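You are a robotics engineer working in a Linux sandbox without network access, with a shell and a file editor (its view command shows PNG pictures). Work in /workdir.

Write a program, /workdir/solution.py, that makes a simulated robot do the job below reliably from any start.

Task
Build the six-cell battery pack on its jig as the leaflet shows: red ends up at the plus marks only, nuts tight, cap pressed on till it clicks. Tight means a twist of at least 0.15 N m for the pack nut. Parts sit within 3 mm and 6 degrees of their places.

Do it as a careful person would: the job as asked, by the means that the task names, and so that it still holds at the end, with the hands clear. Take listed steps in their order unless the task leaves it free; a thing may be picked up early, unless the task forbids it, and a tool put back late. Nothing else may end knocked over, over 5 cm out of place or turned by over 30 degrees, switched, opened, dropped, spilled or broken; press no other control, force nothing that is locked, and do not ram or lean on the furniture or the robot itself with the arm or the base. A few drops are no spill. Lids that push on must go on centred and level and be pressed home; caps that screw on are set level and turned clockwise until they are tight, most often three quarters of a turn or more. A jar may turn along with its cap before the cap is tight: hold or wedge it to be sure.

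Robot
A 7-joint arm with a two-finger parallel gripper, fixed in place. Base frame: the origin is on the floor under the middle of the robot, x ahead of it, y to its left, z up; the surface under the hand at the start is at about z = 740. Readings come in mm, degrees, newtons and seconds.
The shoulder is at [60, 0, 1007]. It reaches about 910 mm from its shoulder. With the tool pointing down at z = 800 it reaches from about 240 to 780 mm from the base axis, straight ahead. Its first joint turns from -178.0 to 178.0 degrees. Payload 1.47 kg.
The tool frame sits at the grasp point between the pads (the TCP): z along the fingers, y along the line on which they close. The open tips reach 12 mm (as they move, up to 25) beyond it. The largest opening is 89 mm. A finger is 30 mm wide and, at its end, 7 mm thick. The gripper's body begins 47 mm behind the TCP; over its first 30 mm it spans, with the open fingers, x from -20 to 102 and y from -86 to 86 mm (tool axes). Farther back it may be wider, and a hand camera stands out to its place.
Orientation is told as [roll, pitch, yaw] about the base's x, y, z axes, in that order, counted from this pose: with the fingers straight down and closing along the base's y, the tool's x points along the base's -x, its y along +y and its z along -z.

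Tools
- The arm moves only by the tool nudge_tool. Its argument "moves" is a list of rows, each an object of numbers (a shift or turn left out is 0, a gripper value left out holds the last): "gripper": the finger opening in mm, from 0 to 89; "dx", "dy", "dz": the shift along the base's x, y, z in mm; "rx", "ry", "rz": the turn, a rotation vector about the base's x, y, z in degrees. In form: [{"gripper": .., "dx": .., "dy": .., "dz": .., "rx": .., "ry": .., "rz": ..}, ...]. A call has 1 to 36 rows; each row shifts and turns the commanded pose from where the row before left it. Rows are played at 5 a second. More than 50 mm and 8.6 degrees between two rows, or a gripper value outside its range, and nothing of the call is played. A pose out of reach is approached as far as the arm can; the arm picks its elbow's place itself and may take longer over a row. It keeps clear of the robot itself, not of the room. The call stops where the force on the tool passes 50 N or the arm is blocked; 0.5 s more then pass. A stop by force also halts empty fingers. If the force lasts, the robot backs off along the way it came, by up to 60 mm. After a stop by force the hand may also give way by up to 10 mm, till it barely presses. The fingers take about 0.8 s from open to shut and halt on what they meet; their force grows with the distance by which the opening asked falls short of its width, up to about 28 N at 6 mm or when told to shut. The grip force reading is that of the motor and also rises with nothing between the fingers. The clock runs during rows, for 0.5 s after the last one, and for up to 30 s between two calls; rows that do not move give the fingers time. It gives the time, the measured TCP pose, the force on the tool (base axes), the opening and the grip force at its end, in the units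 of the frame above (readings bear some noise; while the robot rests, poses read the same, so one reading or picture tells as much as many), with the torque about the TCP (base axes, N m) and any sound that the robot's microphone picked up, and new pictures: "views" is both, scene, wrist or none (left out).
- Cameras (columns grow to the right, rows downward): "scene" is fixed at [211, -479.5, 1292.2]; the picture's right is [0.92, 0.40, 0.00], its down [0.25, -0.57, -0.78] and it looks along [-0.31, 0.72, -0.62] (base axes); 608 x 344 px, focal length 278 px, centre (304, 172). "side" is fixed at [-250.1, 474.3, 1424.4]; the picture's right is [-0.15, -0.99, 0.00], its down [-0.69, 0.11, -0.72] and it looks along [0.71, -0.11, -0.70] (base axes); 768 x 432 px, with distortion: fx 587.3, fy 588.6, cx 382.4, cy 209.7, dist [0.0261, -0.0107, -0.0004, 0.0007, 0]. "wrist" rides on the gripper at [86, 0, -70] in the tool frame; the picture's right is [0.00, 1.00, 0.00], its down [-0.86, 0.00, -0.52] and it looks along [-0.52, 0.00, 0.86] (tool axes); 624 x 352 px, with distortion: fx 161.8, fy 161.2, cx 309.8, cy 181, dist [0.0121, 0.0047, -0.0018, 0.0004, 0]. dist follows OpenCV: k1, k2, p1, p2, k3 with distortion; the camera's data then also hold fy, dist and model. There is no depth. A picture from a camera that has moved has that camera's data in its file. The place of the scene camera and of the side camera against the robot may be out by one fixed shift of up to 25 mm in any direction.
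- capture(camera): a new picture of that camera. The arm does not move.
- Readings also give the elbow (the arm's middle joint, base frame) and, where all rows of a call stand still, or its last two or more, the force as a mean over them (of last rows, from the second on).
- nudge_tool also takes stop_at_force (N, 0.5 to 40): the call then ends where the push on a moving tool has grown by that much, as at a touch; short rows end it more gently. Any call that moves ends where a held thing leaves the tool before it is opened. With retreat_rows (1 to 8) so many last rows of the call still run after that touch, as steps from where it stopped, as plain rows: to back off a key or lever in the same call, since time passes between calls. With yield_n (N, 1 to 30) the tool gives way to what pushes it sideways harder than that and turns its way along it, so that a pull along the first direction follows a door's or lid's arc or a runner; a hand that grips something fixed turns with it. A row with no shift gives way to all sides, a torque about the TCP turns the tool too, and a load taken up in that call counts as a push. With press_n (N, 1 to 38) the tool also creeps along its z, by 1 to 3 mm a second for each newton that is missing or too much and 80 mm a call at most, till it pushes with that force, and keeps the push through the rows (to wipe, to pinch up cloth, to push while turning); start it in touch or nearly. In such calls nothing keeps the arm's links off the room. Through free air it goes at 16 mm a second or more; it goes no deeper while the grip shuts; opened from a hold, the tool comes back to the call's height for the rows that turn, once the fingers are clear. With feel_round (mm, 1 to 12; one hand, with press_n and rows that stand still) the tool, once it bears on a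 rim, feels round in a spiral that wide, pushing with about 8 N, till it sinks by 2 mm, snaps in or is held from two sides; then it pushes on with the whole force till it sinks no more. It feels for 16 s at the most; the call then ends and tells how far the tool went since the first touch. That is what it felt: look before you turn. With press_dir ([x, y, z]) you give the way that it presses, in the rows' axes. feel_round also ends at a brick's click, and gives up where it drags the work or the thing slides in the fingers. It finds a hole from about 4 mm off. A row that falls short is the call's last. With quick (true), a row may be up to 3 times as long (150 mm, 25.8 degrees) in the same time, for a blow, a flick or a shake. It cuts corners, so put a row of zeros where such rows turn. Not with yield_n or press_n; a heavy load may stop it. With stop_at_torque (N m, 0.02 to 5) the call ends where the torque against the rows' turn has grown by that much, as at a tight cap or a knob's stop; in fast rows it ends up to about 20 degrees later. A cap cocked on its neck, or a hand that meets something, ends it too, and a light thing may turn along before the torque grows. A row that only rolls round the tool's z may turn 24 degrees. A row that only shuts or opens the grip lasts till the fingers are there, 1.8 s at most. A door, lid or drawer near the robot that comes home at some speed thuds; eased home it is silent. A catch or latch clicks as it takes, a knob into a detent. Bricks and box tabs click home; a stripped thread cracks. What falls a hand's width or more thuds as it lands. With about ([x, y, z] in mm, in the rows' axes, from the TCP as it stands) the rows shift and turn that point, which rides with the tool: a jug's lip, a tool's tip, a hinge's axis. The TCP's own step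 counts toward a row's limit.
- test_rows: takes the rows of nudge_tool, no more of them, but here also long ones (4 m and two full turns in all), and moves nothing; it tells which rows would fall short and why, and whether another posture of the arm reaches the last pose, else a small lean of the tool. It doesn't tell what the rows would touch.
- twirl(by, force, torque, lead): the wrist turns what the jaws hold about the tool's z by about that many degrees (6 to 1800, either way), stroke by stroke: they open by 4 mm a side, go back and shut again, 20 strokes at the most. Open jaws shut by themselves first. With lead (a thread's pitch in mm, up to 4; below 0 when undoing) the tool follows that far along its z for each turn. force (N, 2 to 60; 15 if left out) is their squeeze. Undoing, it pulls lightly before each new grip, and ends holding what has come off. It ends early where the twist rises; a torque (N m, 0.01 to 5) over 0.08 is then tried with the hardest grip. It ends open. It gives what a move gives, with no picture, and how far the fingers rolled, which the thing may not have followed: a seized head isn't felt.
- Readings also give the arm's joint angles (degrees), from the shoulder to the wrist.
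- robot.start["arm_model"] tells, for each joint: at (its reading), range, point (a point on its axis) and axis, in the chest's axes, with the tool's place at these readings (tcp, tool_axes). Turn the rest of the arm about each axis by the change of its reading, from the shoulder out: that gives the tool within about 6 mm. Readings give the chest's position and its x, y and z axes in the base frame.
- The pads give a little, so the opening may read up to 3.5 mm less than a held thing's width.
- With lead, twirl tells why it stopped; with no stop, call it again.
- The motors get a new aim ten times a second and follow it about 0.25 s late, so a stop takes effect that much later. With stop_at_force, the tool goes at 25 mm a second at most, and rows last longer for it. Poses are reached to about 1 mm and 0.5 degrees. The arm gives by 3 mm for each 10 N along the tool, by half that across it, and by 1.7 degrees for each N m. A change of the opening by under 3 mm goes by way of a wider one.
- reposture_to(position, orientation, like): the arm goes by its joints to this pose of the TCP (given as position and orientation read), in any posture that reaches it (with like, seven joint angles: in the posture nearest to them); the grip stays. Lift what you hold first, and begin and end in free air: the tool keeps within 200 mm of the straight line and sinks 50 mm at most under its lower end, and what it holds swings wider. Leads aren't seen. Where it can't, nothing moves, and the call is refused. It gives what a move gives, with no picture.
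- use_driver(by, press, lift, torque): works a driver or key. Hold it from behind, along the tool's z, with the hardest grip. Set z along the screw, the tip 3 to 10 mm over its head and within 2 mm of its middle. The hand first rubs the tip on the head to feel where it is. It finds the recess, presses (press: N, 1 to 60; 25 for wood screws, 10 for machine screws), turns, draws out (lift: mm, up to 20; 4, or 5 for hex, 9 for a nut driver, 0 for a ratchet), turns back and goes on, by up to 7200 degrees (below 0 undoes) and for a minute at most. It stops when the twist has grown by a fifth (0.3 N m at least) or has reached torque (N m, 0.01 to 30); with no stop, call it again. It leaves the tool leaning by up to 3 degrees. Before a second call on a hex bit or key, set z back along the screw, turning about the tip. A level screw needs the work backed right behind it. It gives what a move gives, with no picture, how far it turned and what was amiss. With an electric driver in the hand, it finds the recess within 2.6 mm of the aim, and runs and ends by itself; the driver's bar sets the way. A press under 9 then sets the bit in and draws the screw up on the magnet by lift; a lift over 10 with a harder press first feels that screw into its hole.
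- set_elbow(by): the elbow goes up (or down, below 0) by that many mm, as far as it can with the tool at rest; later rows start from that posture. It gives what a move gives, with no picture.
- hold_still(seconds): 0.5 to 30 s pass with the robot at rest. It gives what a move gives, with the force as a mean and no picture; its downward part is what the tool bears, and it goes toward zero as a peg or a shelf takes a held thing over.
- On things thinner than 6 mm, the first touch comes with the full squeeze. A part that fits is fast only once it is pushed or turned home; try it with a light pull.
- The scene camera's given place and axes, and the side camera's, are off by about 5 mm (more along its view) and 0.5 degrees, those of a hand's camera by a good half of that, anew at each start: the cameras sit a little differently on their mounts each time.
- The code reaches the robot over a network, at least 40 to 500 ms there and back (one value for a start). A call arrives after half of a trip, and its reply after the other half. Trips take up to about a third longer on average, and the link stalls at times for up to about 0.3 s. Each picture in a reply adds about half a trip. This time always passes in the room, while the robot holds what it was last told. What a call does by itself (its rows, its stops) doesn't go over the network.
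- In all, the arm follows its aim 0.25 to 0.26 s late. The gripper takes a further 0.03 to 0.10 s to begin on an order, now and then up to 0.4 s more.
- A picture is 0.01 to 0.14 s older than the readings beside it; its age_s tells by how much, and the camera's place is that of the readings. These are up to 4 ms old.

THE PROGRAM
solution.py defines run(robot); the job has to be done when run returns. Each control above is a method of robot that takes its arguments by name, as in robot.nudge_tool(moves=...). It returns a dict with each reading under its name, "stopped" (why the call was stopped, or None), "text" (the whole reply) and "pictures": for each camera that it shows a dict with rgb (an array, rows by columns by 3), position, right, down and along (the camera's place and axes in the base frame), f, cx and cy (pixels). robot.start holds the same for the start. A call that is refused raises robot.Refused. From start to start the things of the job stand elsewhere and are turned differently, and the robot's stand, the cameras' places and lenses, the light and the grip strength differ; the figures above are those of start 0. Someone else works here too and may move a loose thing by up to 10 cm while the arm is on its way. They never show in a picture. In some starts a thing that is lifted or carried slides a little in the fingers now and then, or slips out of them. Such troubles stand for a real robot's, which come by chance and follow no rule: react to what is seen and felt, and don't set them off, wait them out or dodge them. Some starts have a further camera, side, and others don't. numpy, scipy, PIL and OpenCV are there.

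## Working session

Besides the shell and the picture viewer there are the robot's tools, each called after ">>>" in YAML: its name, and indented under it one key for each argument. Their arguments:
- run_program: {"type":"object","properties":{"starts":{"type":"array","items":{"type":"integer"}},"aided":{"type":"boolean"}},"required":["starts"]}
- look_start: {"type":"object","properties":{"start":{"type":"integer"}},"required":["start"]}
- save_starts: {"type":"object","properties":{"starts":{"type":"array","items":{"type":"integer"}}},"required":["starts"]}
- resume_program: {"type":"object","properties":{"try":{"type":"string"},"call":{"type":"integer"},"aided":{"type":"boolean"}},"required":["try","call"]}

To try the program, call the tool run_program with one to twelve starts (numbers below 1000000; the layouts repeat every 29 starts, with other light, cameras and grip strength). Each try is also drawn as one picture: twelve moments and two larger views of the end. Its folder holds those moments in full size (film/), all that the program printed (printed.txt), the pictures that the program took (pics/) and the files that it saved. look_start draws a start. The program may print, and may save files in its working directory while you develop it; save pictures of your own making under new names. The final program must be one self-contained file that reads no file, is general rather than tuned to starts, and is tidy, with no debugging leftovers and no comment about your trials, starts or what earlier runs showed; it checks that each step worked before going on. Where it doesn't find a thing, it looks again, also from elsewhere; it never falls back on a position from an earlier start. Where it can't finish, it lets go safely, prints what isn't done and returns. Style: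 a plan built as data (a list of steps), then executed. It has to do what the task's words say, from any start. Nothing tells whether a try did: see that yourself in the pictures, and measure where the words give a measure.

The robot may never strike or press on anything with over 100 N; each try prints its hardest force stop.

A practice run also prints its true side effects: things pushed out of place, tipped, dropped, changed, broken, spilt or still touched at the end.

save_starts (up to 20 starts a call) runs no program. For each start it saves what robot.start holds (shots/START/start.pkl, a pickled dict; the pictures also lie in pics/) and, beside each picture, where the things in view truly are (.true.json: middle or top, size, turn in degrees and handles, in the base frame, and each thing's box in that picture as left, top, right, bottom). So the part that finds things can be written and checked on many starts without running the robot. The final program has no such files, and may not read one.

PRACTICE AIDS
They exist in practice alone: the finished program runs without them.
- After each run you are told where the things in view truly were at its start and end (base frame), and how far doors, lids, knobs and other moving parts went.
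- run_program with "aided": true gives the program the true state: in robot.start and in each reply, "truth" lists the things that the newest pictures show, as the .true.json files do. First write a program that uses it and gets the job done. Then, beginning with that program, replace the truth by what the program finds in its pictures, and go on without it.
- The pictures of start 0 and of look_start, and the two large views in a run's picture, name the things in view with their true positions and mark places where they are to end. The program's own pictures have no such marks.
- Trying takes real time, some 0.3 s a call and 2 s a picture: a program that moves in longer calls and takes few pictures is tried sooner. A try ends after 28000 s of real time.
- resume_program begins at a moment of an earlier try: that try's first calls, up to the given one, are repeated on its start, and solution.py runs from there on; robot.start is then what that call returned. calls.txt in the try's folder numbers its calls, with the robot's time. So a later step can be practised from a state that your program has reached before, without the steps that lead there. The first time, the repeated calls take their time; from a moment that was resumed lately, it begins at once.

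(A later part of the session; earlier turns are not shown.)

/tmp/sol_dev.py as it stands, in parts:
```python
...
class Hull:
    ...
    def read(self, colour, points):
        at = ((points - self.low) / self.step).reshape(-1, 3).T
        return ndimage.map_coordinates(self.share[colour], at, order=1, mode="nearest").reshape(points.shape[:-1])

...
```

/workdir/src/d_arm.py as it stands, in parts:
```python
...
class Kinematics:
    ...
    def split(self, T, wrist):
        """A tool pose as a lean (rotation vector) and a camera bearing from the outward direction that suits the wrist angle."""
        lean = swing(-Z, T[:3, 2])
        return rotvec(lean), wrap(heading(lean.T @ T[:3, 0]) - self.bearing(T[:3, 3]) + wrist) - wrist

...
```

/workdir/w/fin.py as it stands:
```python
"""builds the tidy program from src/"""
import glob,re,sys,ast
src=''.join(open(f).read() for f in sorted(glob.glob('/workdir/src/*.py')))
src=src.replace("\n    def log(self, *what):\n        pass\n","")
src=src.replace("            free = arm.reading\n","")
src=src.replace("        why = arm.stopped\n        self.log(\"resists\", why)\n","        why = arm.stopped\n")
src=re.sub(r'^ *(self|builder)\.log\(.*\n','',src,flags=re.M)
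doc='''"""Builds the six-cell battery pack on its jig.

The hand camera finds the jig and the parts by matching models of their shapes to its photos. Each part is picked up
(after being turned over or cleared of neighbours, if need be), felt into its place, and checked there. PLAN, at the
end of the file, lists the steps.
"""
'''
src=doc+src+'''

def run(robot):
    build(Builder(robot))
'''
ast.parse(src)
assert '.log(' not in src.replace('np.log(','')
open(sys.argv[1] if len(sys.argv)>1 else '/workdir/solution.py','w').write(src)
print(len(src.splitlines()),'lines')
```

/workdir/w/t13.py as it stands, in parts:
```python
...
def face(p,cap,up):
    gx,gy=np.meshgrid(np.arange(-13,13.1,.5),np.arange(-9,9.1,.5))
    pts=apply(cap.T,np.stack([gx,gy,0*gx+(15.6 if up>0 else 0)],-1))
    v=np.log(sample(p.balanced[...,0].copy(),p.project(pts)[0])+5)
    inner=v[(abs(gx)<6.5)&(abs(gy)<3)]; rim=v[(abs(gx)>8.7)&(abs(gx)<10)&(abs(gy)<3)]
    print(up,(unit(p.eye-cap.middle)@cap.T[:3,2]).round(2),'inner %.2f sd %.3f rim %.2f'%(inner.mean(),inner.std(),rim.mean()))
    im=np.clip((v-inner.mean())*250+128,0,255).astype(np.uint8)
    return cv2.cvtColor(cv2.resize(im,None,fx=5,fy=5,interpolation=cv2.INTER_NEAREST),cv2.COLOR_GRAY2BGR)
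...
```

>>> run_program:
  starts: [161,162,163,164,165,166,167,168,169,170,171,172]
  aided: false

```text
start 161: the program ran to its end; ended at 1244 s after 462 calls; force stops 0; side effects: none; picture: runs/043_start161/film.png
truly, at the start (base frame, mm): cell holder middle [582.0, -68.0, 783.0], turned 69.0 degrees; battery cell middle [386.0, 141.0, 780.0], turned -109.0 degrees; battery cell middle [369.0, 92.0, 780.0], turned -109.0 degrees; battery cell middle [435.0, 124.0, 780.0], turned -109.0 degrees; battery cell middle [418.0, 75.0, 780.0], turned -109.0 degrees; battery cell middle [605.0, 99.0, 775.0], turned 22.0 degrees; battery cell middle [467.0, 58.0, 780.0], turned -109.0 degrees; cell spacer middle [361.0, -133.0, 760.0], turned -94.0 degrees; contact board middle [306.0, -177.0, 761.0], turned -97.0 degrees; pack nut middle [503.0, -348.0, 746.0], turned 154.0 degrees; pack nut middle [615.0, -277.0, 746.0], turned -25.0 degrees; connector cap middle [331.0, -341.0, 748.0], turned -113.0 degrees; nut board middle [450.0, -292.0, 747.0], turned -90.0 degrees; red motor arm middle [330.0, -468.0, 770.0], turned -90.0 degrees; yellow motor arm middle [395.0, -468.0, 770.0], turned -90.0 degrees; yellow propeller middle [470.0, -468.0, 750.0], turned -92.0 degrees
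truly, at the end (base frame, mm): cell holder middle [475.0, -110.0, 791.0], turned -90.0 degrees; battery cell middle [475.0, -170.0, 787.0], turned 79.0 degrees; battery cell middle [475.0, -50.0, 787.0], turned 172.0 degrees; battery cell middle [475.0, -98.0, 787.0], turned -112.0 degrees; battery cell middle [475.0, -122.0, 787.0], turned 168.0 degrees; battery cell middle [475.0, -146.0, 787.0], turned 126.0 degrees; battery cell middle [476.0, -74.0, 787.0], turned -148.0 degrees; cell spacer middle [475.0, -110.0, 815.0], turned -90.0 degrees; contact board middle [476.0, -110.0, 830.0], turned -90.0 degrees; pack nut middle [475.0, -192.0, 831.0], turned 54.0 degrees; pack nut middle [475.0, -28.0, 831.0], turned 133.0 degrees; connector cap middle [476.0, -110.0, 835.0], turned -90.0 degrees; pack parts board middle [330.0, -131.0, 747.0], turned -94.0 degrees; nut board middle [450.0, -292.0, 747.0], turned -90.0 degrees; cell stand middle [427.0, 99.0, 750.0], turned -109.0 degrees; battery pack leaflet middle [776.0, -130.0, 873.0], turned -99.0 degrees
Trying to put in cell 3 with its red end up: a move ended early: stopped in row 1: the held thing left the tool; the commanded pose is now the measured one.
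Trying to put in cell 3 with its red end up: a move ended early: stopped in row 1: the held thing left the tool; the commanded pose is now the measured one.
The pack is built.

start 162: the program ran to its end; ended at 1053 s after 401 calls; force stops 0; side effects: none; picture: runs/043_start162/film.png
truly, at the start (base frame, mm): cell holder middle [562.0, 479.0, 783.0], turned -40.0 degrees; battery cell middle [313.0, 462.0, 780.0], turned -45.0 degrees; battery cell middle [295.0, 331.0, 775.0], turned -52.0 degrees; battery cell middle [415.0, 604.0, 775.0], turned 38.0 degrees; battery cell middle [386.0, 462.0, 780.0], turned -45.0 degrees; battery cell middle [468.0, 556.0, 775.0], turned 135.0 degrees; battery cell middle [423.0, 499.0, 780.0], turned -45.0 degrees; cell spacer middle [456.0, 290.0, 760.0], turned -44.0 degrees; contact board middle [456.0, 207.0, 762.0], turned 132.0 degrees; pack nut middle [656.0, 326.0, 746.0], turned -133.0 degrees; pack nut middle [774.0, 399.0, 746.0], turned 120.0 degrees; connector cap middle [574.0, 101.0, 748.0], turned -139.0 degrees; black plug middle [230.0, 598.0, 747.0], turned -45.0 degrees; yellow plug middle [208.0, 647.0, 747.0], turned -45.0 degrees; red plug middle [180.0, 690.0, 747.0], turned -45.0 degrees; white plug middle [152.0, 732.0, 746.0], turned -45.0 degrees
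truly, at the end (base frame, mm): cell holder middle [520.0, 364.0, 791.0], turned -45.0 degrees; battery cell middle [562.0, 322.0, 787.0], turned -146.0 degrees; battery cell middle [511.0, 373.0, 787.0], turned -128.0 degrees; battery cell middle [545.0, 339.0, 787.0], turned 62.0 degrees; battery cell middle [494.0, 390.0, 787.0], turned -177.0 degrees; battery cell middle [477.0, 407.0, 787.0], turned 38.0 degrees; battery cell middle [528.0, 356.0, 787.0], turned -142.0 degrees; cell spacer middle [520.0, 364.0, 815.0], turned -45.0 degrees; contact board middle [520.0, 365.0, 830.0], turned -45.0 degrees; pack nut middle [462.0, 422.0, 831.0], turned -47.0 degrees; pack nut middle [578.0, 306.0, 831.0], turned 50.0 degrees; connector cap middle [520.0, 365.0, 835.0], turned 135.0 degrees; pack parts board middle [435.0, 267.0, 747.0], turned -44.0 degrees; cell stand middle [368.0, 481.0, 750.0], turned -45.0 degrees; nut board middle [631.0, 218.0, 747.0], turned -45.0 degrees; battery pack leaflet middle [631.0, 663.0, 873.0], turned -43.0 degrees
The pack is built.

start 163: the program ran to its end; ended at 1046 s after 362 calls; force stops 0; side effects: none; picture: runs/043_start163/film.png
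truly, at the start (base frame, mm): cell holder middle [507.0, 549.0, 783.0], turned 124.0 degrees; battery cell middle [251.0, 606.0, 780.0], turned -61.0 degrees; battery cell middle [197.0, 565.0, 775.0], turned -14.0 degrees; battery cell middle [170.0, 470.0, 775.0], turned 94.0 degrees; battery cell middle [321.0, 585.0, 780.0], turned -61.0 degrees; battery cell middle [104.0, 642.0, 775.0], turned 152.0 degrees; battery cell middle [367.0, 610.0, 780.0], turned -61.0 degrees; cell spacer middle [330.0, 375.0, 760.0], turned -48.0 degrees; contact board middle [284.0, 333.0, 763.0], turned -48.0 degrees; pack nut middle [441.0, 381.0, 748.0], turned 4.0 degrees; pack nut middle [645.0, 416.0, 746.0], turned -78.0 degrees; connector cap middle [484.0, 279.0, 754.0], turned 87.0 degrees; pack parts board middle [307.0, 354.0, 747.0], turned -48.0 degrees; black plug middle [124.0, 704.0, 747.0], turned -45.0 degrees; cell stand middle [309.0, 608.0, 750.0], turned -61.0 degrees; yellow plug middle [102.0, 753.0, 747.0], turned -45.0 degrees
truly, at the end (base frame, mm): cell holder middle [414.0, 470.0, 791.0], turned -45.0 degrees; battery cell middle [457.0, 427.0, 787.0], turned -54.0 degrees; battery cell middle [372.0, 512.0, 787.0], turned 44.0 degrees; battery cell middle [406.0, 478.0, 787.0], turned 117.0 degrees; battery cell middle [422.0, 461.0, 787.0], turned -25.0 degrees; battery cell middle [439.0, 445.0, 787.0], turned 161.0 degrees; battery cell middle [388.0, 496.0, 787.0], turned 4.0 degrees; cell spacer middle [414.0, 470.0, 815.0], turned -45.0 degrees; contact board middle [414.0, 470.0, 830.0], turned -45.0 degrees; pack nut middle [356.0, 528.0, 831.0], turned 30.0 degrees; pack nut middle [472.0, 412.0, 831.0], turned 151.0 degrees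; connector cap middle [414.0, 470.0, 835.0], turned 135.0 degrees; pack parts board middle [307.0, 354.0, 747.0], turned -48.0 degrees; cell stand middle [309.0, 608.0, 750.0], turned -61.0 degrees; nut board middle [537.0, 341.0, 747.0], turned -36.0 degrees; battery pack leaflet middle [686.0, 627.0, 873.0], turned -43.0 degrees
The pack is built.

start 164: the program ran to its end; ended at 1137 s after 396 calls; force stops 0; side effects: none; picture: runs/043_start164/film.png
truly, at the start (base frame, mm): cell holder middle [538.0, -56.0, 783.0], turned -78.0 degrees; battery cell middle [372.0, 150.0, 780.0], turned -90.0 degrees; battery cell middle [375.0, 41.0, 775.0], turned -34.0 degrees; battery cell middle [321.0, 160.0, 775.0], turned -28.0 degrees; battery cell middle [423.0, 98.0, 780.0], turned -90.0 degrees; battery cell middle [476.0, 150.0, 780.0], turned -90.0 degrees; battery cell middle [475.0, 98.0, 780.0], turned -90.0 degrees; cell spacer middle [301.0, -78.0, 760.0], turned -91.0 degrees; contact board middle [201.0, -39.0, 751.0], turned 89.0 degrees; pack nut middle [379.0, -148.0, 748.0], turned 124.0 degrees; pack nut middle [466.0, -121.0, 751.0], turned -75.0 degrees; connector cap middle [226.0, -270.0, 748.0], turned 81.0 degrees; nut board middle [400.0, -242.0, 747.0], turned -90.0 degrees; yellow propeller middle [420.0, -418.0, 750.0], turned -92.0 degrees; yellow motor arm middle [345.0, -418.0, 770.0], turned -90.0 degrees; pack parts board middle [270.0, -78.0, 747.0], turned -91.0 degrees
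truly, at the end (base frame, mm): cell holder middle [425.0, -59.0, 791.0], turned -90.0 degrees; battery cell middle [425.0, -119.0, 787.0], turned 149.0 degrees; battery cell middle [425.0, 1.0, 787.0], turned 51.0 degrees; battery cell middle [425.0, -95.0, 787.0], turned -115.0 degrees; battery cell middle [425.0, -23.0, 787.0], turned -175.0 degrees; battery cell middle [425.0, -47.0, 787.0], turned -59.0 degrees; battery cell middle [425.0, -72.0, 787.0], turned -169.0 degrees; cell spacer middle [425.0, -59.0, 815.0], turned -90.0 degrees; contact board middle [426.0, -59.0, 830.0], turned -90.0 degrees; pack nut middle [425.0, -141.0, 831.0], turned 104.0 degrees; pack nut middle [425.0, 23.0, 831.0], turned -111.0 degrees; connector cap middle [426.0, -59.0, 835.0], turned 90.0 degrees; pack parts board middle [270.0, -78.0, 747.0], turned -91.0 degrees; cell stand middle [423.0, 124.0, 750.0], turned -90.0 degrees; nut board middle [400.0, -242.0, 747.0], turned -90.0 degrees; battery pack leaflet middle [696.0, 50.0, 873.0], turned -93.0 degrees
The pack is built.

start 165: the program ran to its end; ended at 1178 s after 431 calls; force stops 0; side effects: none; picture: runs/043_start165/film.png
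truly, at the start (base frame, mm): cell holder middle [581.0, 468.0, 783.0], turned -59.0 degrees; battery cell middle [301.0, 520.0, 780.0], turned -62.0 degrees; battery cell middle [326.0, 474.0, 780.0], turned -62.0 degrees; battery cell middle [357.0, 585.0, 775.0], turned -89.0 degrees; battery cell middle [372.0, 499.0, 780.0], turned -62.0 degrees; battery cell middle [500.0, 611.0, 775.0], turned -116.0 degrees; battery cell middle [417.0, 524.0, 780.0], turned -62.0 degrees; cell spacer middle [462.0, 278.0, 760.0], turned -51.0 degrees; contact board middle [322.0, 367.0, 757.0], turned 124.0 degrees; pack nut middle [736.0, 235.0, 746.0], turned -34.0 degrees; pack nut middle [512.0, 396.0, 754.0], turned -97.0 degrees; connector cap middle [508.0, 121.0, 748.0], turned 168.0 degrees; black plug middle [230.0, 598.0, 747.0], turned -45.0 degrees; cell stand middle [359.0, 522.0, 750.0], turned -62.0 degrees; yellow plug middle [208.0, 647.0, 747.0], turned -45.0 degrees
truly, at the end (base frame, mm): cell holder middle [520.0, 364.0, 791.0], turned -45.0 degrees; battery cell middle [562.0, 321.0, 787.0], turned -116.0 degrees; battery cell middle [477.0, 406.0, 787.0], turned 176.0 degrees; battery cell middle [545.0, 338.0, 787.0], turned -46.0 degrees; battery cell middle [529.0, 355.0, 787.0], turned -124.0 degrees; battery cell middle [512.0, 372.0, 787.0], turned 169.0 degrees; battery cell middle [494.0, 389.0, 787.0], turned 140.0 degrees; cell spacer middle [520.0, 364.0, 815.0], turned -45.0 degrees; contact board middle [520.0, 364.0, 831.0], turned -45.0 degrees; pack nut middle [462.0, 422.0, 831.0], turned -133.0 degrees; pack nut middle [578.0, 306.0, 832.0], turned 30.0 degrees; connector cap middle [520.0, 364.0, 835.0], turned 135.0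 degrees; pack parts board middle [437.0, 259.0, 747.0], turned -51.0 degrees; nut board middle [631.0, 218.0, 747.0], turned -45.0 degrees; cell stand middle [359.0, 522.0, 750.0], turned -62.0 degrees; battery pack leaflet middle [777.0, 507.0, 873.0], turned -43.0 degrees
The pack is built.

start 166: the program ran to its end; ended at 995 s after 376 calls; force stops 0; side effects: none; picture: runs/043_start166/film.png
truly, at the start (base frame, mm): cell holder middle [510.0, 509.0, 783.0], turned -49.0 degrees; battery cell middle [321.0, 461.0, 780.0], turned -44.0 degrees; battery cell middle [337.0, 346.0, 775.0], turned 133.0 degrees; battery cell middle [274.0, 513.0, 775.0], turned -147.0 degrees; battery cell middle [395.0, 462.0, 780.0], turned -44.0 degrees; battery cell middle [323.0, 568.0, 775.0], turned 153.0 degrees; battery cell middle [431.0, 500.0, 780.0], turned -44.0 degrees; cell spacer middle [454.0, 273.0, 760.0], turned -48.0 degrees; contact board middle [420.0, 178.0, 755.0], turned 135.0 degrees; pack nut middle [575.0, 238.0, 746.0], turned 57.0 degrees; pack nut middle [685.0, 340.0, 746.0], turned -9.0 degrees; connector cap middle [565.0, 100.0, 748.0], turned 98.0 degrees; black plug middle [230.0, 598.0, 747.0], turned -45.0 degrees; yellow plug middle [208.0, 647.0, 747.0], turned -45.0 degrees; red plug middle [180.0, 690.0, 747.0], turned -45.0 degrees; cell stand middle [376.0, 480.0, 750.0], turned -44.0 degrees
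truly, at the end (base frame, mm): cell holder middle [520.0, 364.0, 791.0], turned -45.0 degrees; battery cell middle [563.0, 322.0, 787.0], turned -149.0 degrees; battery cell middle [477.0, 407.0, 787.0], turned 41.0 degrees; battery cell middle [546.0, 339.0, 787.0], turned 127.0 degrees; battery cell middle [495.0, 390.0, 787.0], turned 20.0 degrees; battery cell middle [511.0, 373.0, 787.0], turned 98.0 degrees; battery cell middle [528.0, 356.0, 787.0], turned -146.0 degrees; cell spacer middle [520.0, 364.0, 815.0], turned -45.0 degrees; contact board middle [520.0, 365.0, 830.0], turned -45.0 degrees; pack nut middle [578.0, 306.0, 831.0], turned -11.0 degrees; pack nut middle [462.0, 422.0, 831.0], turned 47.0 degrees; connector cap middle [520.0, 365.0, 835.0], turned -45.0 degrees; pack parts board middle [432.0, 252.0, 747.0], turned -48.0 degrees; cell stand middle [376.0, 480.0, 750.0], turned -44.0 degrees; nut board middle [631.0, 218.0, 747.0], turned -45.0 degrees; battery pack leaflet middle [712.0, 578.0, 873.0], turned -62.0 degrees
The pack is built.

start 167: the program ran to its end; ended at 1112 s after 385 calls; force stops 0; side effects: none; picture: runs/043_start167/film.png
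truly, at the start (base frame, mm): cell holder middle [455.0, 600.0, 783.0], turned -63.0 degrees; battery cell middle [206.0, 569.0, 780.0], turned -45.0 degrees; battery cell middle [179.0, 434.0, 775.0], turned -72.0 degrees; battery cell middle [175.0, 505.0, 775.0], turned 171.0 degrees; battery cell middle [280.0, 569.0, 780.0], turned -45.0 degrees; battery cell middle [380.0, 700.0, 775.0], turned -108.0 degrees; battery cell middle [317.0, 605.0, 780.0], turned -45.0 degrees; cell spacer middle [327.0, 383.0, 760.0], turned -39.0 degrees; contact board middle [386.0, 421.0, 748.0], turned -43.0 degrees; pack nut middle [617.0, 346.0, 749.0], turned -12.0 degrees; pack nut middle [609.0, 410.0, 752.0], turned -106.0 degrees; connector cap middle [433.0, 252.0, 748.0], turned 19.0 degrees; black plug middle [124.0, 704.0, 747.0], turned -45.0 degrees
truly, at the end (base frame, mm): cell holder middle [414.0, 471.0, 791.0], turned -45.0 degrees; battery cell middle [456.0, 428.0, 787.0], turned 6.0 degrees; battery cell middle [405.0, 479.0, 787.0], turned -45.0 degrees; battery cell middle [439.0, 445.0, 787.0], turned -156.0 degrees; battery cell middle [388.0, 496.0, 787.0], turned 17.0 degrees; battery cell middle [371.0, 513.0, 787.0], turned -39.0 degrees; battery cell middle [422.0, 462.0, 787.0], turned 30.0 degrees; cell spacer middle [413.0, 471.0, 815.0], turned -45.0 degrees; contact board middle [414.0, 471.0, 830.0], turned -45.0 degrees; pack nut middle [472.0, 413.0, 831.0], turned -80.0 degrees; pack nut middle [356.0, 529.0, 831.0], turned -64.0 degrees; connector cap middle [414.0, 471.0, 835.0], turned 135.0 degrees; pack parts board middle [308.0, 359.0, 747.0], turned -39.0 degrees; cell stand middle [262.0, 586.0, 750.0], turned -45.0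 degrees; battery pack leaflet middle [631.0, 653.0, 873.0], turned -45.0 degrees; nut board middle [576.0, 338.0, 747.0], turned -19.0 degrees
The pack is built.

start 168: the program ran to its end; ended at 1143 s after 375 calls; force stops 0; side effects: none; picture: runs/043_start168/film.png
truly, at the start (base frame, mm): cell holder middle [474.0, 461.0, 783.0], turned 138.0 degrees; battery cell middle [202.0, 496.0, 780.0], turned -50.0 degrees; battery cell middle [142.0, 383.0, 775.0], turned -47.0 degrees; battery cell middle [376.0, 574.0, 775.0], turned -13.0 degrees; battery cell middle [275.0, 490.0, 780.0], turned -50.0 degrees; battery cell middle [165.0, 577.0, 775.0], turned -4.0 degrees; battery cell middle [315.0, 523.0, 780.0], turned -50.0 degrees; cell spacer middle [338.0, 325.0, 760.0], turned -41.0 degrees; contact board middle [263.0, 298.0, 761.0], turned 130.0 degrees; pack nut middle [491.0, 307.0, 750.0], turned 22.0 degrees; pack nut middle [661.0, 375.0, 746.0], turned -59.0 degrees; connector cap middle [567.0, 211.0, 748.0], turned 1.0 degrees; black plug middle [124.0, 633.0, 747.0], turned -45.0 degrees; cell stand middle [259.0, 510.0, 750.0], turned -50.0 degrees; yellow plug middle [102.0, 682.0, 747.0], turned -45.0 degrees; red plug middle [74.0, 725.0, 747.0], turned -45.0 degrees
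truly, at the end (base frame, mm): cell holder middle [414.0, 400.0, 791.0], turned -45.0 degrees; battery cell middle [456.0, 357.0, 787.0], turned -115.0 degrees; battery cell middle [405.0, 408.0, 787.0], turned -1.0 degrees; battery cell middle [371.0, 442.0, 787.0], turned 66.0 degrees; battery cell middle [422.0, 392.0, 787.0], turned 22.0 degrees; battery cell middle [439.0, 375.0, 787.0], turned -109.0 degrees; battery cell middle [388.0, 425.0, 787.0], turned 17.0 degrees; cell spacer middle [414.0, 400.0, 815.0], turned 135.0 degrees; contact board middle [414.0, 400.0, 830.0], turned -45.0 degrees; pack nut middle [471.0, 342.0, 831.0], turned 5.0 degrees; pack nut middle [356.0, 458.0, 831.0], turned -40.0 degrees; connector cap middle [414.0, 400.0, 835.0], turned 135.0 degrees; pack parts board middle [318.0, 301.0, 747.0], turned -41.0 degrees; cell stand middle [259.0, 510.0, 750.0], turned -50.0 degrees; nut board middle [525.0, 253.0, 747.0], turned -45.0 degrees; battery pack leaflet middle [569.0, 686.0, 873.0], turned -44.0 degrees
The pack is built.

start 169: the program ran to its end; ended at 1003 s after 363 calls; force stops 0; side effects: none; picture: runs/043_start169/film.png
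truly, at the start (base frame, mm): cell holder middle [582.0, 312.0, 783.0], turned 113.0 degrees; battery cell middle [369.0, 419.0, 780.0], turned -52.0 degrees; battery cell middle [280.0, 345.0, 775.0], turned 38.0 degrees; battery cell middle [306.0, 393.0, 775.0], turned 5.0 degrees; battery cell middle [442.0, 410.0, 780.0], turned -52.0 degrees; battery cell middle [239.0, 421.0, 775.0], turned 139.0 degrees; battery cell middle [483.0, 442.0, 780.0], turned -52.0 degrees; cell spacer middle [409.0, 148.0, 760.0], turned -44.0 degrees; contact board middle [549.0, -20.0, 748.0], turned -143.0 degrees; pack nut middle [622.0, 87.0, 752.0], turned -56.0 degrees; pack nut middle [704.0, 193.0, 746.0], turned 107.0 degrees; connector cap middle [574.0, 54.0, 754.0], turned -56.0 degrees; pack parts board middle [387.0, 126.0, 747.0], turned -44.0 degrees; nut board middle [622.0, 87.0, 747.0], turned -56.0 degrees; red motor arm middle [635.0, -97.0, 770.0], turned -45.0 degrees; yellow motor arm middle [681.0, -51.0, 770.0], turned -45.0 degrees
truly, at the end (base frame, mm): cell holder middle [484.0, 258.0, 791.0], turned -45.0 degrees; battery cell middle [527.0, 216.0, 787.0], turned -125.0 degrees; battery cell middle [442.0, 301.0, 787.0], turned -59.0 degrees; battery cell middle [476.0, 267.0, 787.0], turned -60.0 degrees; battery cell middle [459.0, 284.0, 787.0], turned -174.0 degrees; battery cell middle [510.0, 233.0, 787.0], turned 59.0 degrees; battery cell middle [493.0, 250.0, 787.0], turned -105.0 degrees; cell spacer middle [484.0, 258.0, 815.0], turned -45.0 degrees; contact board middle [485.0, 258.0, 830.0], turned -45.0 degrees; pack nut middle [542.0, 200.0, 831.0], turned 169.0 degrees; pack nut middle [427.0, 316.0, 831.0], turned 147.0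 degrees; connector cap middle [485.0, 258.0, 835.0], turned -45.0 degrees; pack parts board middle [387.0, 126.0, 747.0], turned -44.0 degrees; cell stand middle [425.0, 429.0, 750.0], turned -52.0 degrees; battery pack leaflet middle [706.0, 422.0, 873.0], turned -45.0 degrees; nut board middle [622.0, 87.0, 747.0], turned -56.0 degrees
The pack is built.

start 170: the program ran to its end; ended at 1030 s after 403 calls; force stops 0; side effects: none; picture: runs/043_start170/film.png
truly, at the start (base frame, mm): cell holder middle [520.0, 469.0, 783.0], turned 149.0 degrees; battery cell middle [268.0, 411.0, 780.0], turned -48.0 degrees; battery cell middle [181.0, 368.0, 775.0], turned 173.0 degrees; battery cell middle [270.0, 516.0, 775.0], turned 18.0 degrees; battery cell middle [342.0, 407.0, 780.0], turned -48.0 degrees; battery cell middle [425.0, 562.0, 775.0], turned -123.0 degrees; battery cell middle [380.0, 442.0, 780.0], turned -48.0 degrees; cell spacer middle [399.0, 245.0, 760.0], turned -49.0 degrees; contact board middle [352.0, 204.0, 763.0], turned -49.0 degrees; pack nut middle [558.0, 189.0, 746.0], turned 149.0 degrees; pack nut middle [517.0, 291.0, 754.0], turned 60.0 degrees; connector cap middle [618.0, 115.0, 754.0], turned 128.0 degrees; pack parts board middle [375.0, 225.0, 747.0], turned -49.0 degrees; cell stand middle [324.0, 426.0, 750.0], turned -48.0 degrees; black plug middle [195.0, 562.0, 747.0], turned -45.0 degrees; nut board middle [623.0, 150.0, 747.0], turned -50.0 degrees
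truly, at the end (base frame, mm): cell holder middle [484.0, 329.0, 791.0], turned -45.0 degrees; battery cell middle [527.0, 287.0, 787.0], turned -153.0 degrees; battery cell middle [510.0, 304.0, 787.0], turned 82.0 degrees; battery cell middle [476.0, 338.0, 787.0], turned -29.0 degrees; battery cell middle [493.0, 321.0, 787.0], turned -155.0 degrees; battery cell middle [442.0, 372.0, 787.0], turned 99.0 degrees; battery cell middle [459.0, 355.0, 787.0], turned -170.0 degrees; cell spacer middle [484.0, 330.0, 815.0], turned -45.0 degrees; contact board middle [484.0, 330.0, 830.0], turned -45.0 degrees; pack nut middle [426.0, 387.0, 831.0], turned -121.0 degrees; pack nut middle [542.0, 271.0, 831.0], turned -35.0 degrees; connector cap middle [484.0, 330.0, 835.0], turned 135.0 degrees; pack parts board middle [375.0, 225.0, 747.0], turned -49.0 degrees; cell stand middle [324.0, 426.0, 750.0], turned -48.0 degrees; nut board middle [623.0, 150.0, 747.0], turned -50.0 degrees; battery pack leaflet middle [664.0, 584.0, 873.0], turned -36.0 degrees
The pack is built.

start 171: the program ran to its end; ended at 1083 s after 414 calls; force stops 0; side effects: none; picture: runs/043_start171/film.png
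truly, at the start (base frame, mm): 
truly, at the end (base frame, mm): cell holder middle [520.0, 364.0, 791.0], turned -45.0 degrees; battery cell middle [562.0, 322.0, 787.0], turned -155.0 degrees; battery cell middle [511.0, 373.0, 787.0], turned -52.0 degrees; battery cell middle [477.0, 407.0, 787.0], turned 125.0 degrees; battery cell middle [528.0, 356.0, 787.0], turned -151.0 degrees; battery cell middle [545.0, 339.0, 787.0], turned -136.0 degrees; battery cell middle [494.0, 390.0, 787.0], turned -96.0 degrees; cell spacer middle [519.0, 365.0, 815.0], turned -45.0 degrees; contact board middle [520.0, 365.0, 830.0], turned -45.0 degrees; pack nut middle [577.0, 306.0, 831.0], turned -76.0 degrees; pack nut middle [462.0, 423.0, 831.0], turned -15.0 degrees; connector cap middle [520.0, 365.0, 835.0], turned 135.0 degrees; pack parts board middle [428.0, 237.0, 747.0], turned -41.0 degrees; cell stand middle [370.0, 463.0, 750.0], turned -47.0 degrees; nut board middle [631.0, 218.0, 747.0], turned -45.0 degrees; battery pack leaflet middle [717.0, 609.0, 873.0], turned -50.0 degrees
The pack is built.

start 172: the program ran to its end; ended at 1178 s after 438 calls; force stops 0; side effects: none; picture: runs/043_start172/film.png
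truly, at the start (base frame, mm): 
truly, at the end (base frame, mm): cell holder middle [484.0, 329.0, 791.0], turned -45.0 degrees; battery cell middle [527.0, 286.0, 787.0], turned -146.0 degrees; battery cell middle [442.0, 371.0, 787.0], turned 56.0 degrees; battery cell middle [476.0, 337.0, 787.0], turned -67.0 degrees; battery cell middle [459.0, 354.0, 787.0], turned -148.0 degrees; battery cell middle [509.0, 303.0, 787.0], turned 81.0 degrees; battery cell middle [493.0, 320.0, 787.0], turned -124.0 degrees; cell spacer middle [484.0, 329.0, 815.0], turned -45.0 degrees; contact board middle [485.0, 329.0, 830.0], turned -45.0 degrees; pack nut middle [426.0, 387.0, 831.0], turned -57.0 degrees; pack nut middle [542.0, 271.0, 831.0], turned -98.0 degrees; connector cap middle [485.0, 329.0, 835.0], turned -45.0 degrees; pack parts board middle [390.0, 234.0, 747.0], turned -45.0 degrees; cell stand middle [332.0, 445.0, 750.0], turned -45.0 degrees; nut board middle [595.0, 182.0, 747.0], turned -45.0 degrees; battery pack leaflet middle [681.0, 526.0, 873.0], turned -45.0 degrees
Trying to put in cell 3 with its red end down: the cell slipped out.
Trying to put on the contact board: the board didn't come up with the hand.
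The pack is built.
```

```bash
cd /workdir; ls runs | tail -14; ls runs/043_start161 runs/043_start161/film; head -c 600 solution.py; python3 w/fin.py /tmp/chk.py; cmp /tmp/chk.py solution.py && echo same
```

```text
042_start159
042_start160
043_start161
043_start162
043_start163
043_start164
043_start165
043_start166
043_start167
043_start168
043_start169
043_start170
043_start171
043_start172
runs/043_start161:
calls.txt
film
film.png
pics
printed.txt
solution.py

runs/043_start161/film:
00_0s.png
01_39s.png
02_94s.png
03_122s.png
04_183s.png
05_257s.png
06_360s.png
07_504s.png
08_697s.png
09_879s.png
10_1061s.png
11_1244s.png
"""Builds the six-cell battery pack on its jig.

The hand camera finds the jig and the parts by matching models of their shapes to its photos. Each part is picked up
(after being turned over or cleared of neighbours, if need be), felt into its place, and checked there. PLAN, at the
end of the file, lists the steps.
"""
import functools
import itertools
import re
from collections import namedtuple

import cv2
import numpy as np
from scipy import ndimage
from scipy.sparse import coo_array
from scipy.sparse.csgraph import connected_components
from scipy.spatial import ConvexHull, KDTree
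from scip2328 lines
same
```

View /workdir/runs/043_start161/film.png

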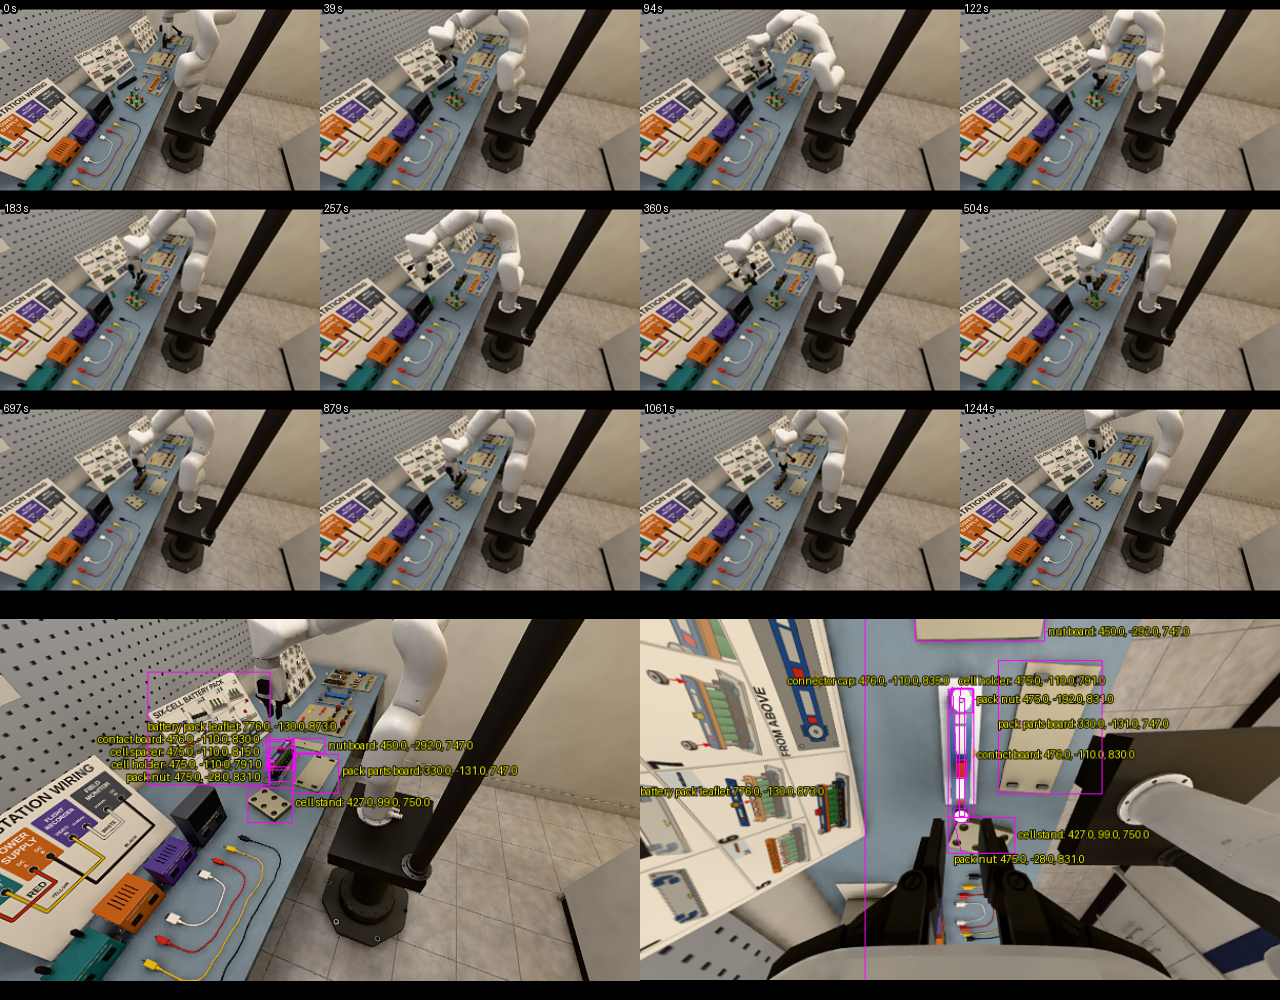

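```bash
cd /workdir/runs; tail -45 043_start161/calls.txt | cut -c1-260; ls 043_start161/pics | wc -l; ls 043_start161/pics | tail -8; cat 043_start161/pics/$(ls 043_start161/pics | grep json | tail -1) | head -c 900; df -h /workdir | tail -1
```

```text
418 1143.6 s nudge_tool
419 1144.8 s nudge_tool
420 1146.7 s nudge_tool
421 1146.9 s capture
422 1151.8 s nudge_tool
423 1152.0 s capture
424 1156.8 s nudge_tool
425 1158.5 s nudge_tool
426 1160.0 s nudge_tool
427 1160.9 s nudge_tool
428 1173.1 s twirl
429 1175.4 s nudge_tool
430 1176.6 s nudge_tool
431 1178.3 s nudge_tool
432 1178.5 s capture
433 1183.4 s nudge_tool
434 1183.6 s capture
435 1189.1 s nudge_tool
436 1189.3 s capture
437 1194.3 s nudge_tool
438 1194.5 s capture
439 1198.0 s nudge_tool
440 1198.2 s capture
441 1203.2 s nudge_tool
442 1203.4 s capture
443 1207.7 s nudge_tool
444 1207.9 s capture
445 1215.9 s nudge_tool
446 1216.1 s capture
447 1218.0 s nudge_tool
448 1219.3 s nudge_tool
449 1220.8 s nudge_tool
450 1222.7 s nudge_tool
451 1224.5 s nudge_tool
452 1227.8 s nudge_tool
453 1228.0 s capture
454 1229.2 s nudge_tool
455 1230.7 s nudge_tool
456 1232.0 s nudge_tool
457 1234.5 s nudge_tool
458 1236.9 s nudge_tool
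459 1239.0 s nudge_tool
460 1241.3 s nudge_tool
461 1241.5 s capture
462 1243.6 s nudge_tool
232
498_wrist.json
498_wrist.png
500_wrist.json
500_wrist.png
507_wrist.json
507_wrist.png
515_wrist.json
515_wrist.png
{"position": [475.4, -195.9, 956.8], "right": [-1.0, 0.0066, 0.0013], "down": [0.0063, 0.8557, 0.5175], "along": [0.0023, 0.5175, -0.8557], "f": 161.8, "cx": 309.8, "cy": 181.0, "fy": 161.2, "dist": [0.0121, 0.0047, -0.0018, 0.0004, 0], "model": "radial", "age_s": 0.042}/dev/vda        252G   15G   67G  19% /
```

```bash
cd /workdir/runs; for d in 043_start*; do echo "$d: $(grep -c twirl $d/calls.txt) twirls; snap: $(grep -ci snap $d/calls.txt); crack: $(grep -ci crack $d/calls.txt); thud: $(grep -ci thud $d/calls.txt)"; done; grep twirl 043_start165/calls.txt | cut -c1-300
```

```text
043_start161: 7 twirls; snap: 0; crack: 0; thud: 0
043_start162: 7 twirls; snap: 0; crack: 0; thud: 0
043_start163: 7 twirls; snap: 0; crack: 0; thud: 0
043_start164: 7 twirls; snap: 0; crack: 0; thud: 0
043_start165: 6 twirls; snap: 0; crack: 0; thud: 0
043_start166: 7 twirls; snap: 0; crack: 0; thud: 0
043_start167: 7 twirls; snap: 0; crack: 0; thud: 0
043_start168: 7 twirls; snap: 0; crack: 0; thud: 0
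043_start169: 7 twirls; snap: 0; crack: 0; thud: 0
043_start170: 7 twirls; snap: 0; crack: 0; thud: 0
043_start171: 7 twirls; snap: 0; crack: 0; thud: 0
043_start172: 7 twirls; snap: 0; crack: 0; thud: 0
340 787.3 s twirl
343 836.4 s twirl
372 949.7 s twirl
375 1006.2 s twirl
386 1073.4 s twirl
397 1104.6 s twirl
```

```bash
cd /workdir/w; cat > pol.py <<'E'
"""pol.py RUN start:x,y,yaw ...  -> flattened views of the finished pack from the try's own late pictures"""
import sys,glob,json,numpy as np,cv2
run=sys.argv[1]; tiles=[]
def proj(c,P):
    R=np.array([c['right'],c['down'],c['along']]); q=(P-np.array(c['position']))@R.T
    x,y=q[...,0]/q[...,2],q[...,1]/q[...,2]; k1,k2,p1,p2,k3=c['dist']; r=x*x+y*y; rad=1+r*(k1+r*k2)
    return np.stack([(x*rad+2*p1*x*y+p2*(r+2*x*x))*c['f']+c['cx'],(y*rad+p1*(r+2*y*y)+2*p2*x*y)*c['fy']+c['cy']],-1),q[...,2]
for a in sys.argv[2:]:
    s,v=a.split(':'); x,y,yaw=map(float,v.split(','))
    ex=np.array([np.cos(np.radians(yaw)),np.sin(np.radians(yaw)),0]); ey=np.cross([0,0,1],ex); o=np.array([x,y,748.])
    if ey@o<0: ex,ey=-ex,-ey
    U,V=np.meshgrid(np.arange(-105,105,.5),np.arange(100,-8,-.5))
    P=o+U[...,None]*ex-12*ey+V[...,None]*np.array([0,0,1.])
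    fs=sorted(glob.glob(f'/workdir/runs/{run}_start{s}/pics/*wrist.json')); best=(-9,None)
    for f in fs[int(len(fs)*.70):]:
        c=json.load(open(f)); px,d=proj(c,P[::12,::12])
        ok=((d>20)&(px[...,0]>0)&(px[...,0]<624)&(px[...,1]>0)&(px[...,1]<352)&~((px[...,1]>215)&(abs(px[...,0]-312)<125))).mean()
        e=np.array(c['position'])-(o+[0,0,40]); sc=ok**2*(-(e@ey)/np.linalg.norm(e))/np.linalg.norm(e)**.7
        if sc>best[0]: best=(sc,f,c)
    im=cv2.imread(best[1].replace('.json','.png')); px,_=proj(best[2],P)
    t=cv2.remap(im,px[...,0].astype('f4'),px[...,1].astype('f4'),cv2.INTER_CUBIC)
    t=(255*(t/255.)**.75).astype('u1')
    cv2.putText(t,f"{s} {best[1].split('/')[-1][:3]}",(4,16),0,.55,(0,255,255),2); tiles.append(t)
while len(tiles)%3: tiles.append(0*tiles[0])
cv2.imwrite('/workdir/w/pol.png',np.vstack([np.hstack(tiles[i:i+3]) for i in range(0,len(tiles),3)]))
E
python3 pol.py 043 161:475,-110,-90 162:520,364,-45 163:414,470,-45 164:425,-59,-90 165:520,364,-45 166:520,364,-45 167:414,471,-45 168:414,400,-45 169:484,258,-45 170:484,329,-45 171:520,364,-45 172:484,329,-45
```

```text
(no output)
```

View /workdir/w/pol.png

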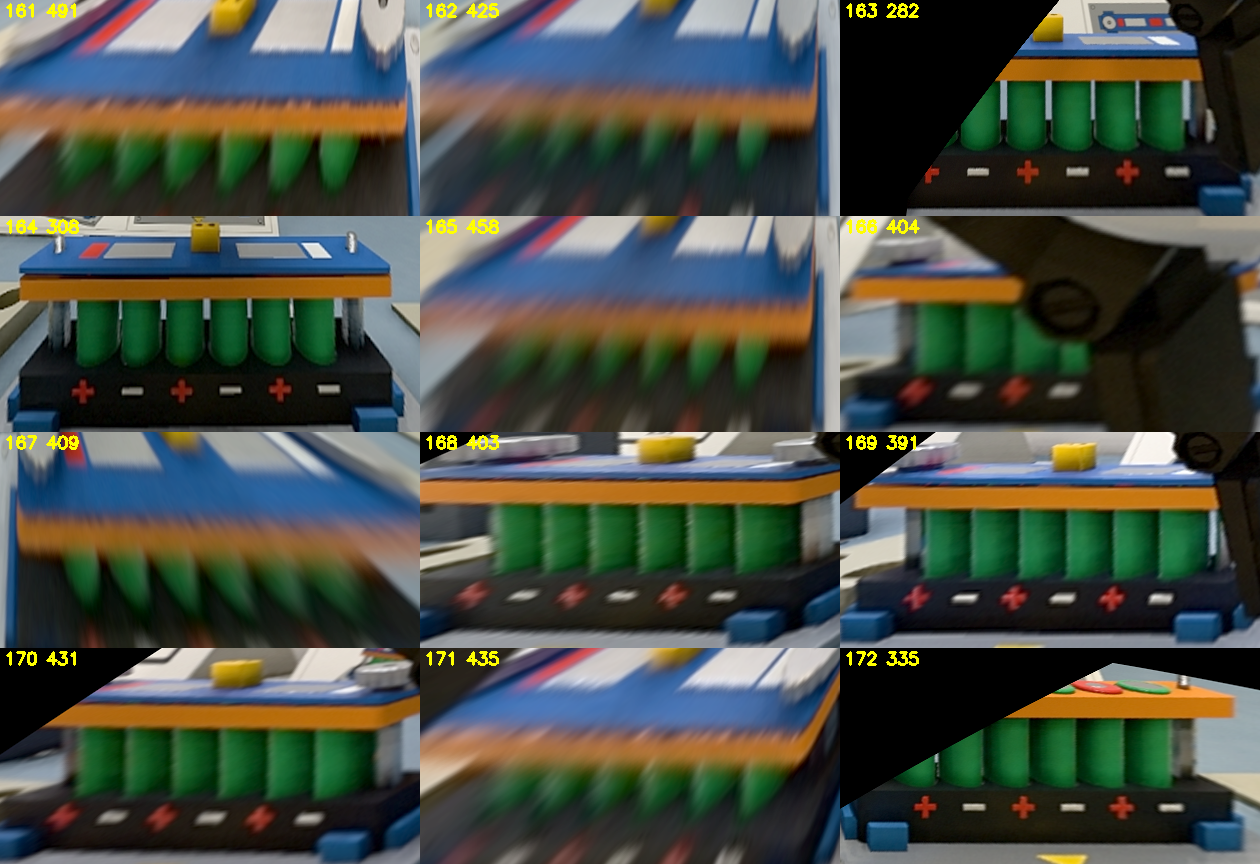

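```bash
cd /workdir/w; cat > pol.py <<'E'
"""pol.py RUN start:x,y,yaw ...  -> cell tops (before the board goes on) over the holder's marks, from the try's own pictures"""
import sys,glob,json,numpy as np,cv2
run=sys.argv[1]; tiles=[]
def proj(c,P):
    R=np.array([c['right'],c['down'],c['along']]); q=(P-np.array(c['position']))@R.T
    x,y=q[...,0]/q[...,2],q[...,1]/q[...,2]; k1,k2,p1,p2,k3=c['dist']; r=x*x+y*y; rad=1+r*(k1+r*k2)
    return np.stack([(x*rad+2*p1*x*y+p2*(r+2*x*x))*c['f']+c['cx'],(y*rad+p1*(r+2*y*y)+2*p2*x*y)*c['fy']+c['cy']],-1),q[...,2]
def flat(f,P):
    c=json.load(open(f)); px,d=proj(c,P); px[d<20]=-9
    return cv2.remap(cv2.imread(f.replace('.json','.png')),px[...,0].astype('f4'),px[...,1].astype('f4'),cv2.INTER_CUBIC),np.array(c['position'])
for a in sys.argv[2:]:
    s,v=a.split(':'); x,y,yaw=map(float,v.split(','))
    ex=np.array([np.cos(np.radians(yaw)),np.sin(np.radians(yaw)),0]); ey=np.cross([0,0,1],ex); o=np.array([x,y,748.]); ez=np.array([0,0,1.])
    if ey@o<0: ex,ey=-ex,-ey
    U,V=np.meshgrid(np.arange(-105,105,.5),np.arange(24,-24,-.5)); TOP=o+U[...,None]*ex+V[...,None]*ey+74*ez
    U,V=np.meshgrid(np.arange(-105,105,.5),np.arange(32,0,-.5)); FACE=o+U[...,None]*ex-15*ey+V[...,None]*ez
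    fs=sorted(glob.glob(f'/workdir/runs/{run}_start{s}/pics/*wrist.json')); top=(-9,); face=(-9,)
    for i,f in enumerate(fs):
        t,e=flat(f,TOP); h=cv2.cvtColor(t[18:78,60:360],cv2.COLOR_BGR2HSV)
        orange=((h[...,0]>6)&(h[...,0]<20)&(h[...,1]>130)&(h[...,2]>70)).reshape(60,6,50).mean((0,2))
        sc=np.minimum(orange,.3).sum()+.2*(e[2]-822)/np.linalg.norm(e-o-74*ez)
        if sc>top[0] and i>len(fs)*.3: top=(sc,t,f)
        t,e=flat(f,FACE); h=cv2.cvtColor(t[14:54,60:360],cv2.COLOR_BGR2HSV); e=e-o
        dark=(h[...,2]<70)&(h[...,2]>3); red=((h[...,0]<7)|(h[...,0]>172))&(h[...,1]>120)&(h[...,2]>60)
        sc=dark.mean()*min(red.mean(),.04)*-(e@ey)/np.linalg.norm(e)
        if sc>face[0]: face=(sc,t,f)
    t=np.vstack([np.zeros((20,420,3),'u1'),top[1],face[1]]); t=(255*(t/255.)**.75).astype('u1')
    cv2.putText(t,f"{s}  top {top[2].split('/')[-1][:3]}  marks {face[2].split('/')[-1][:3]}",(4,16),0,.5,(0,255,255),1); tiles.append(t)
while len(tiles)%3: tiles.append(0*tiles[0])
cv2.imwrite('/workdir/w/pol.png',np.vstack([np.hstack(tiles[i:i+3]) for i in range(0,len(tiles),3)]))
E
python3 pol.py 043 161:475,-110,-90 162:520,364,-45 163:414,470,-45 164:425,-59,-90 165:520,364,-45 166:520,364,-45 167:414,471,-45 168:414,400,-45 169:484,258,-45 170:484,329,-45 171:520,364,-45 172:484,329,-45
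```

```text
(no output)
```

View /workdir/w/pol.png

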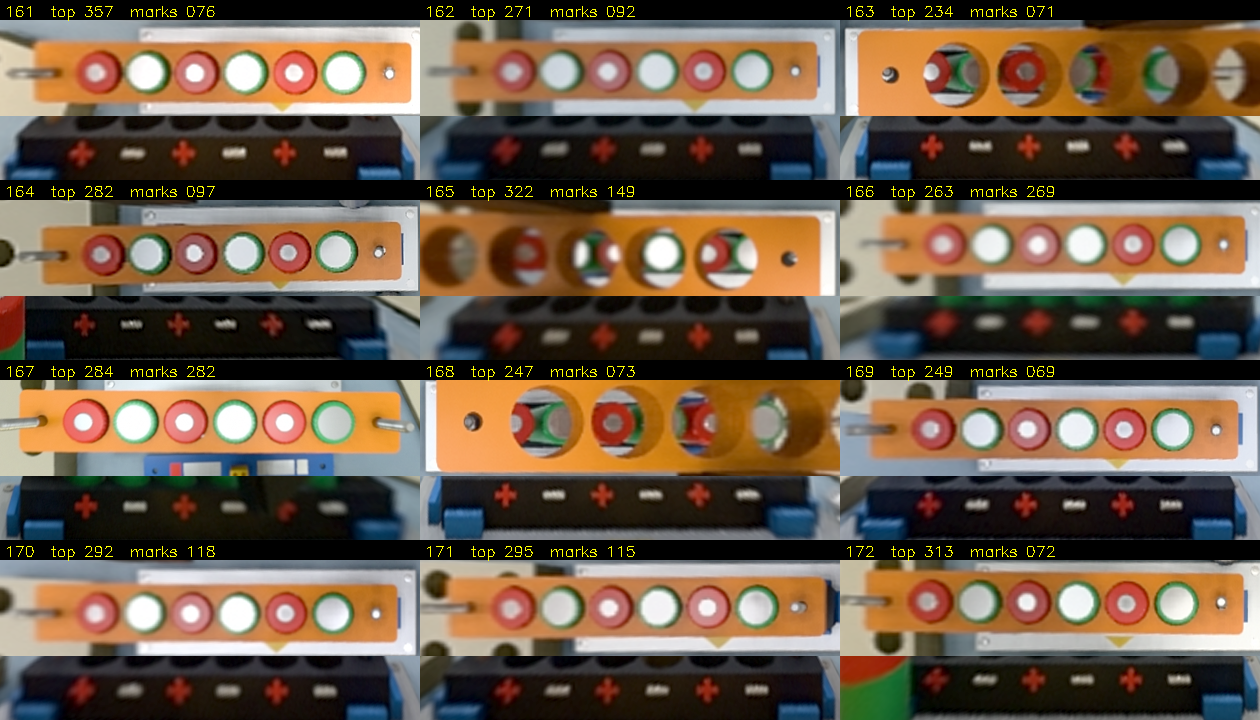

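```bash
cd /workdir/w; python3 - <<'E'
s=open('pol.py').read()
s=s.replace("if sc>top[0] and i>len(fs)*.3: top=(sc,t,f)","if orange.min()>.15 and e[2]<960 and i>len(fs)*.3 and orange.max()<.62 and sc>top[0]: top=(sc,t,f)")
open('pol2.py','w').write(s)
import re
s=open('pol.py').read()
s=s.replace("s,v=a.split(':');","s,v,n=a.split(':');")
s=s.replace("    t=np.vstack([np.zeros((20,420,3),'u1'),top[1],face[1]])","    nx=[f for f in fs if int(f.split('/')[-1][:3])>int(n)][:3]; top=(0,np.vstack([flat(f,TOP)[0] for f in nx]),nx[0])\n    t=np.vstack([np.zeros((20,420,3),'u1'),top[1],face[1]])")
open('pol3.py','w').write(s)
E
python3 pol3.py 043 163:414,470,-45:234 165:520,364,-45:322 168:414,400,-45:247
```

```text
(no output)
```

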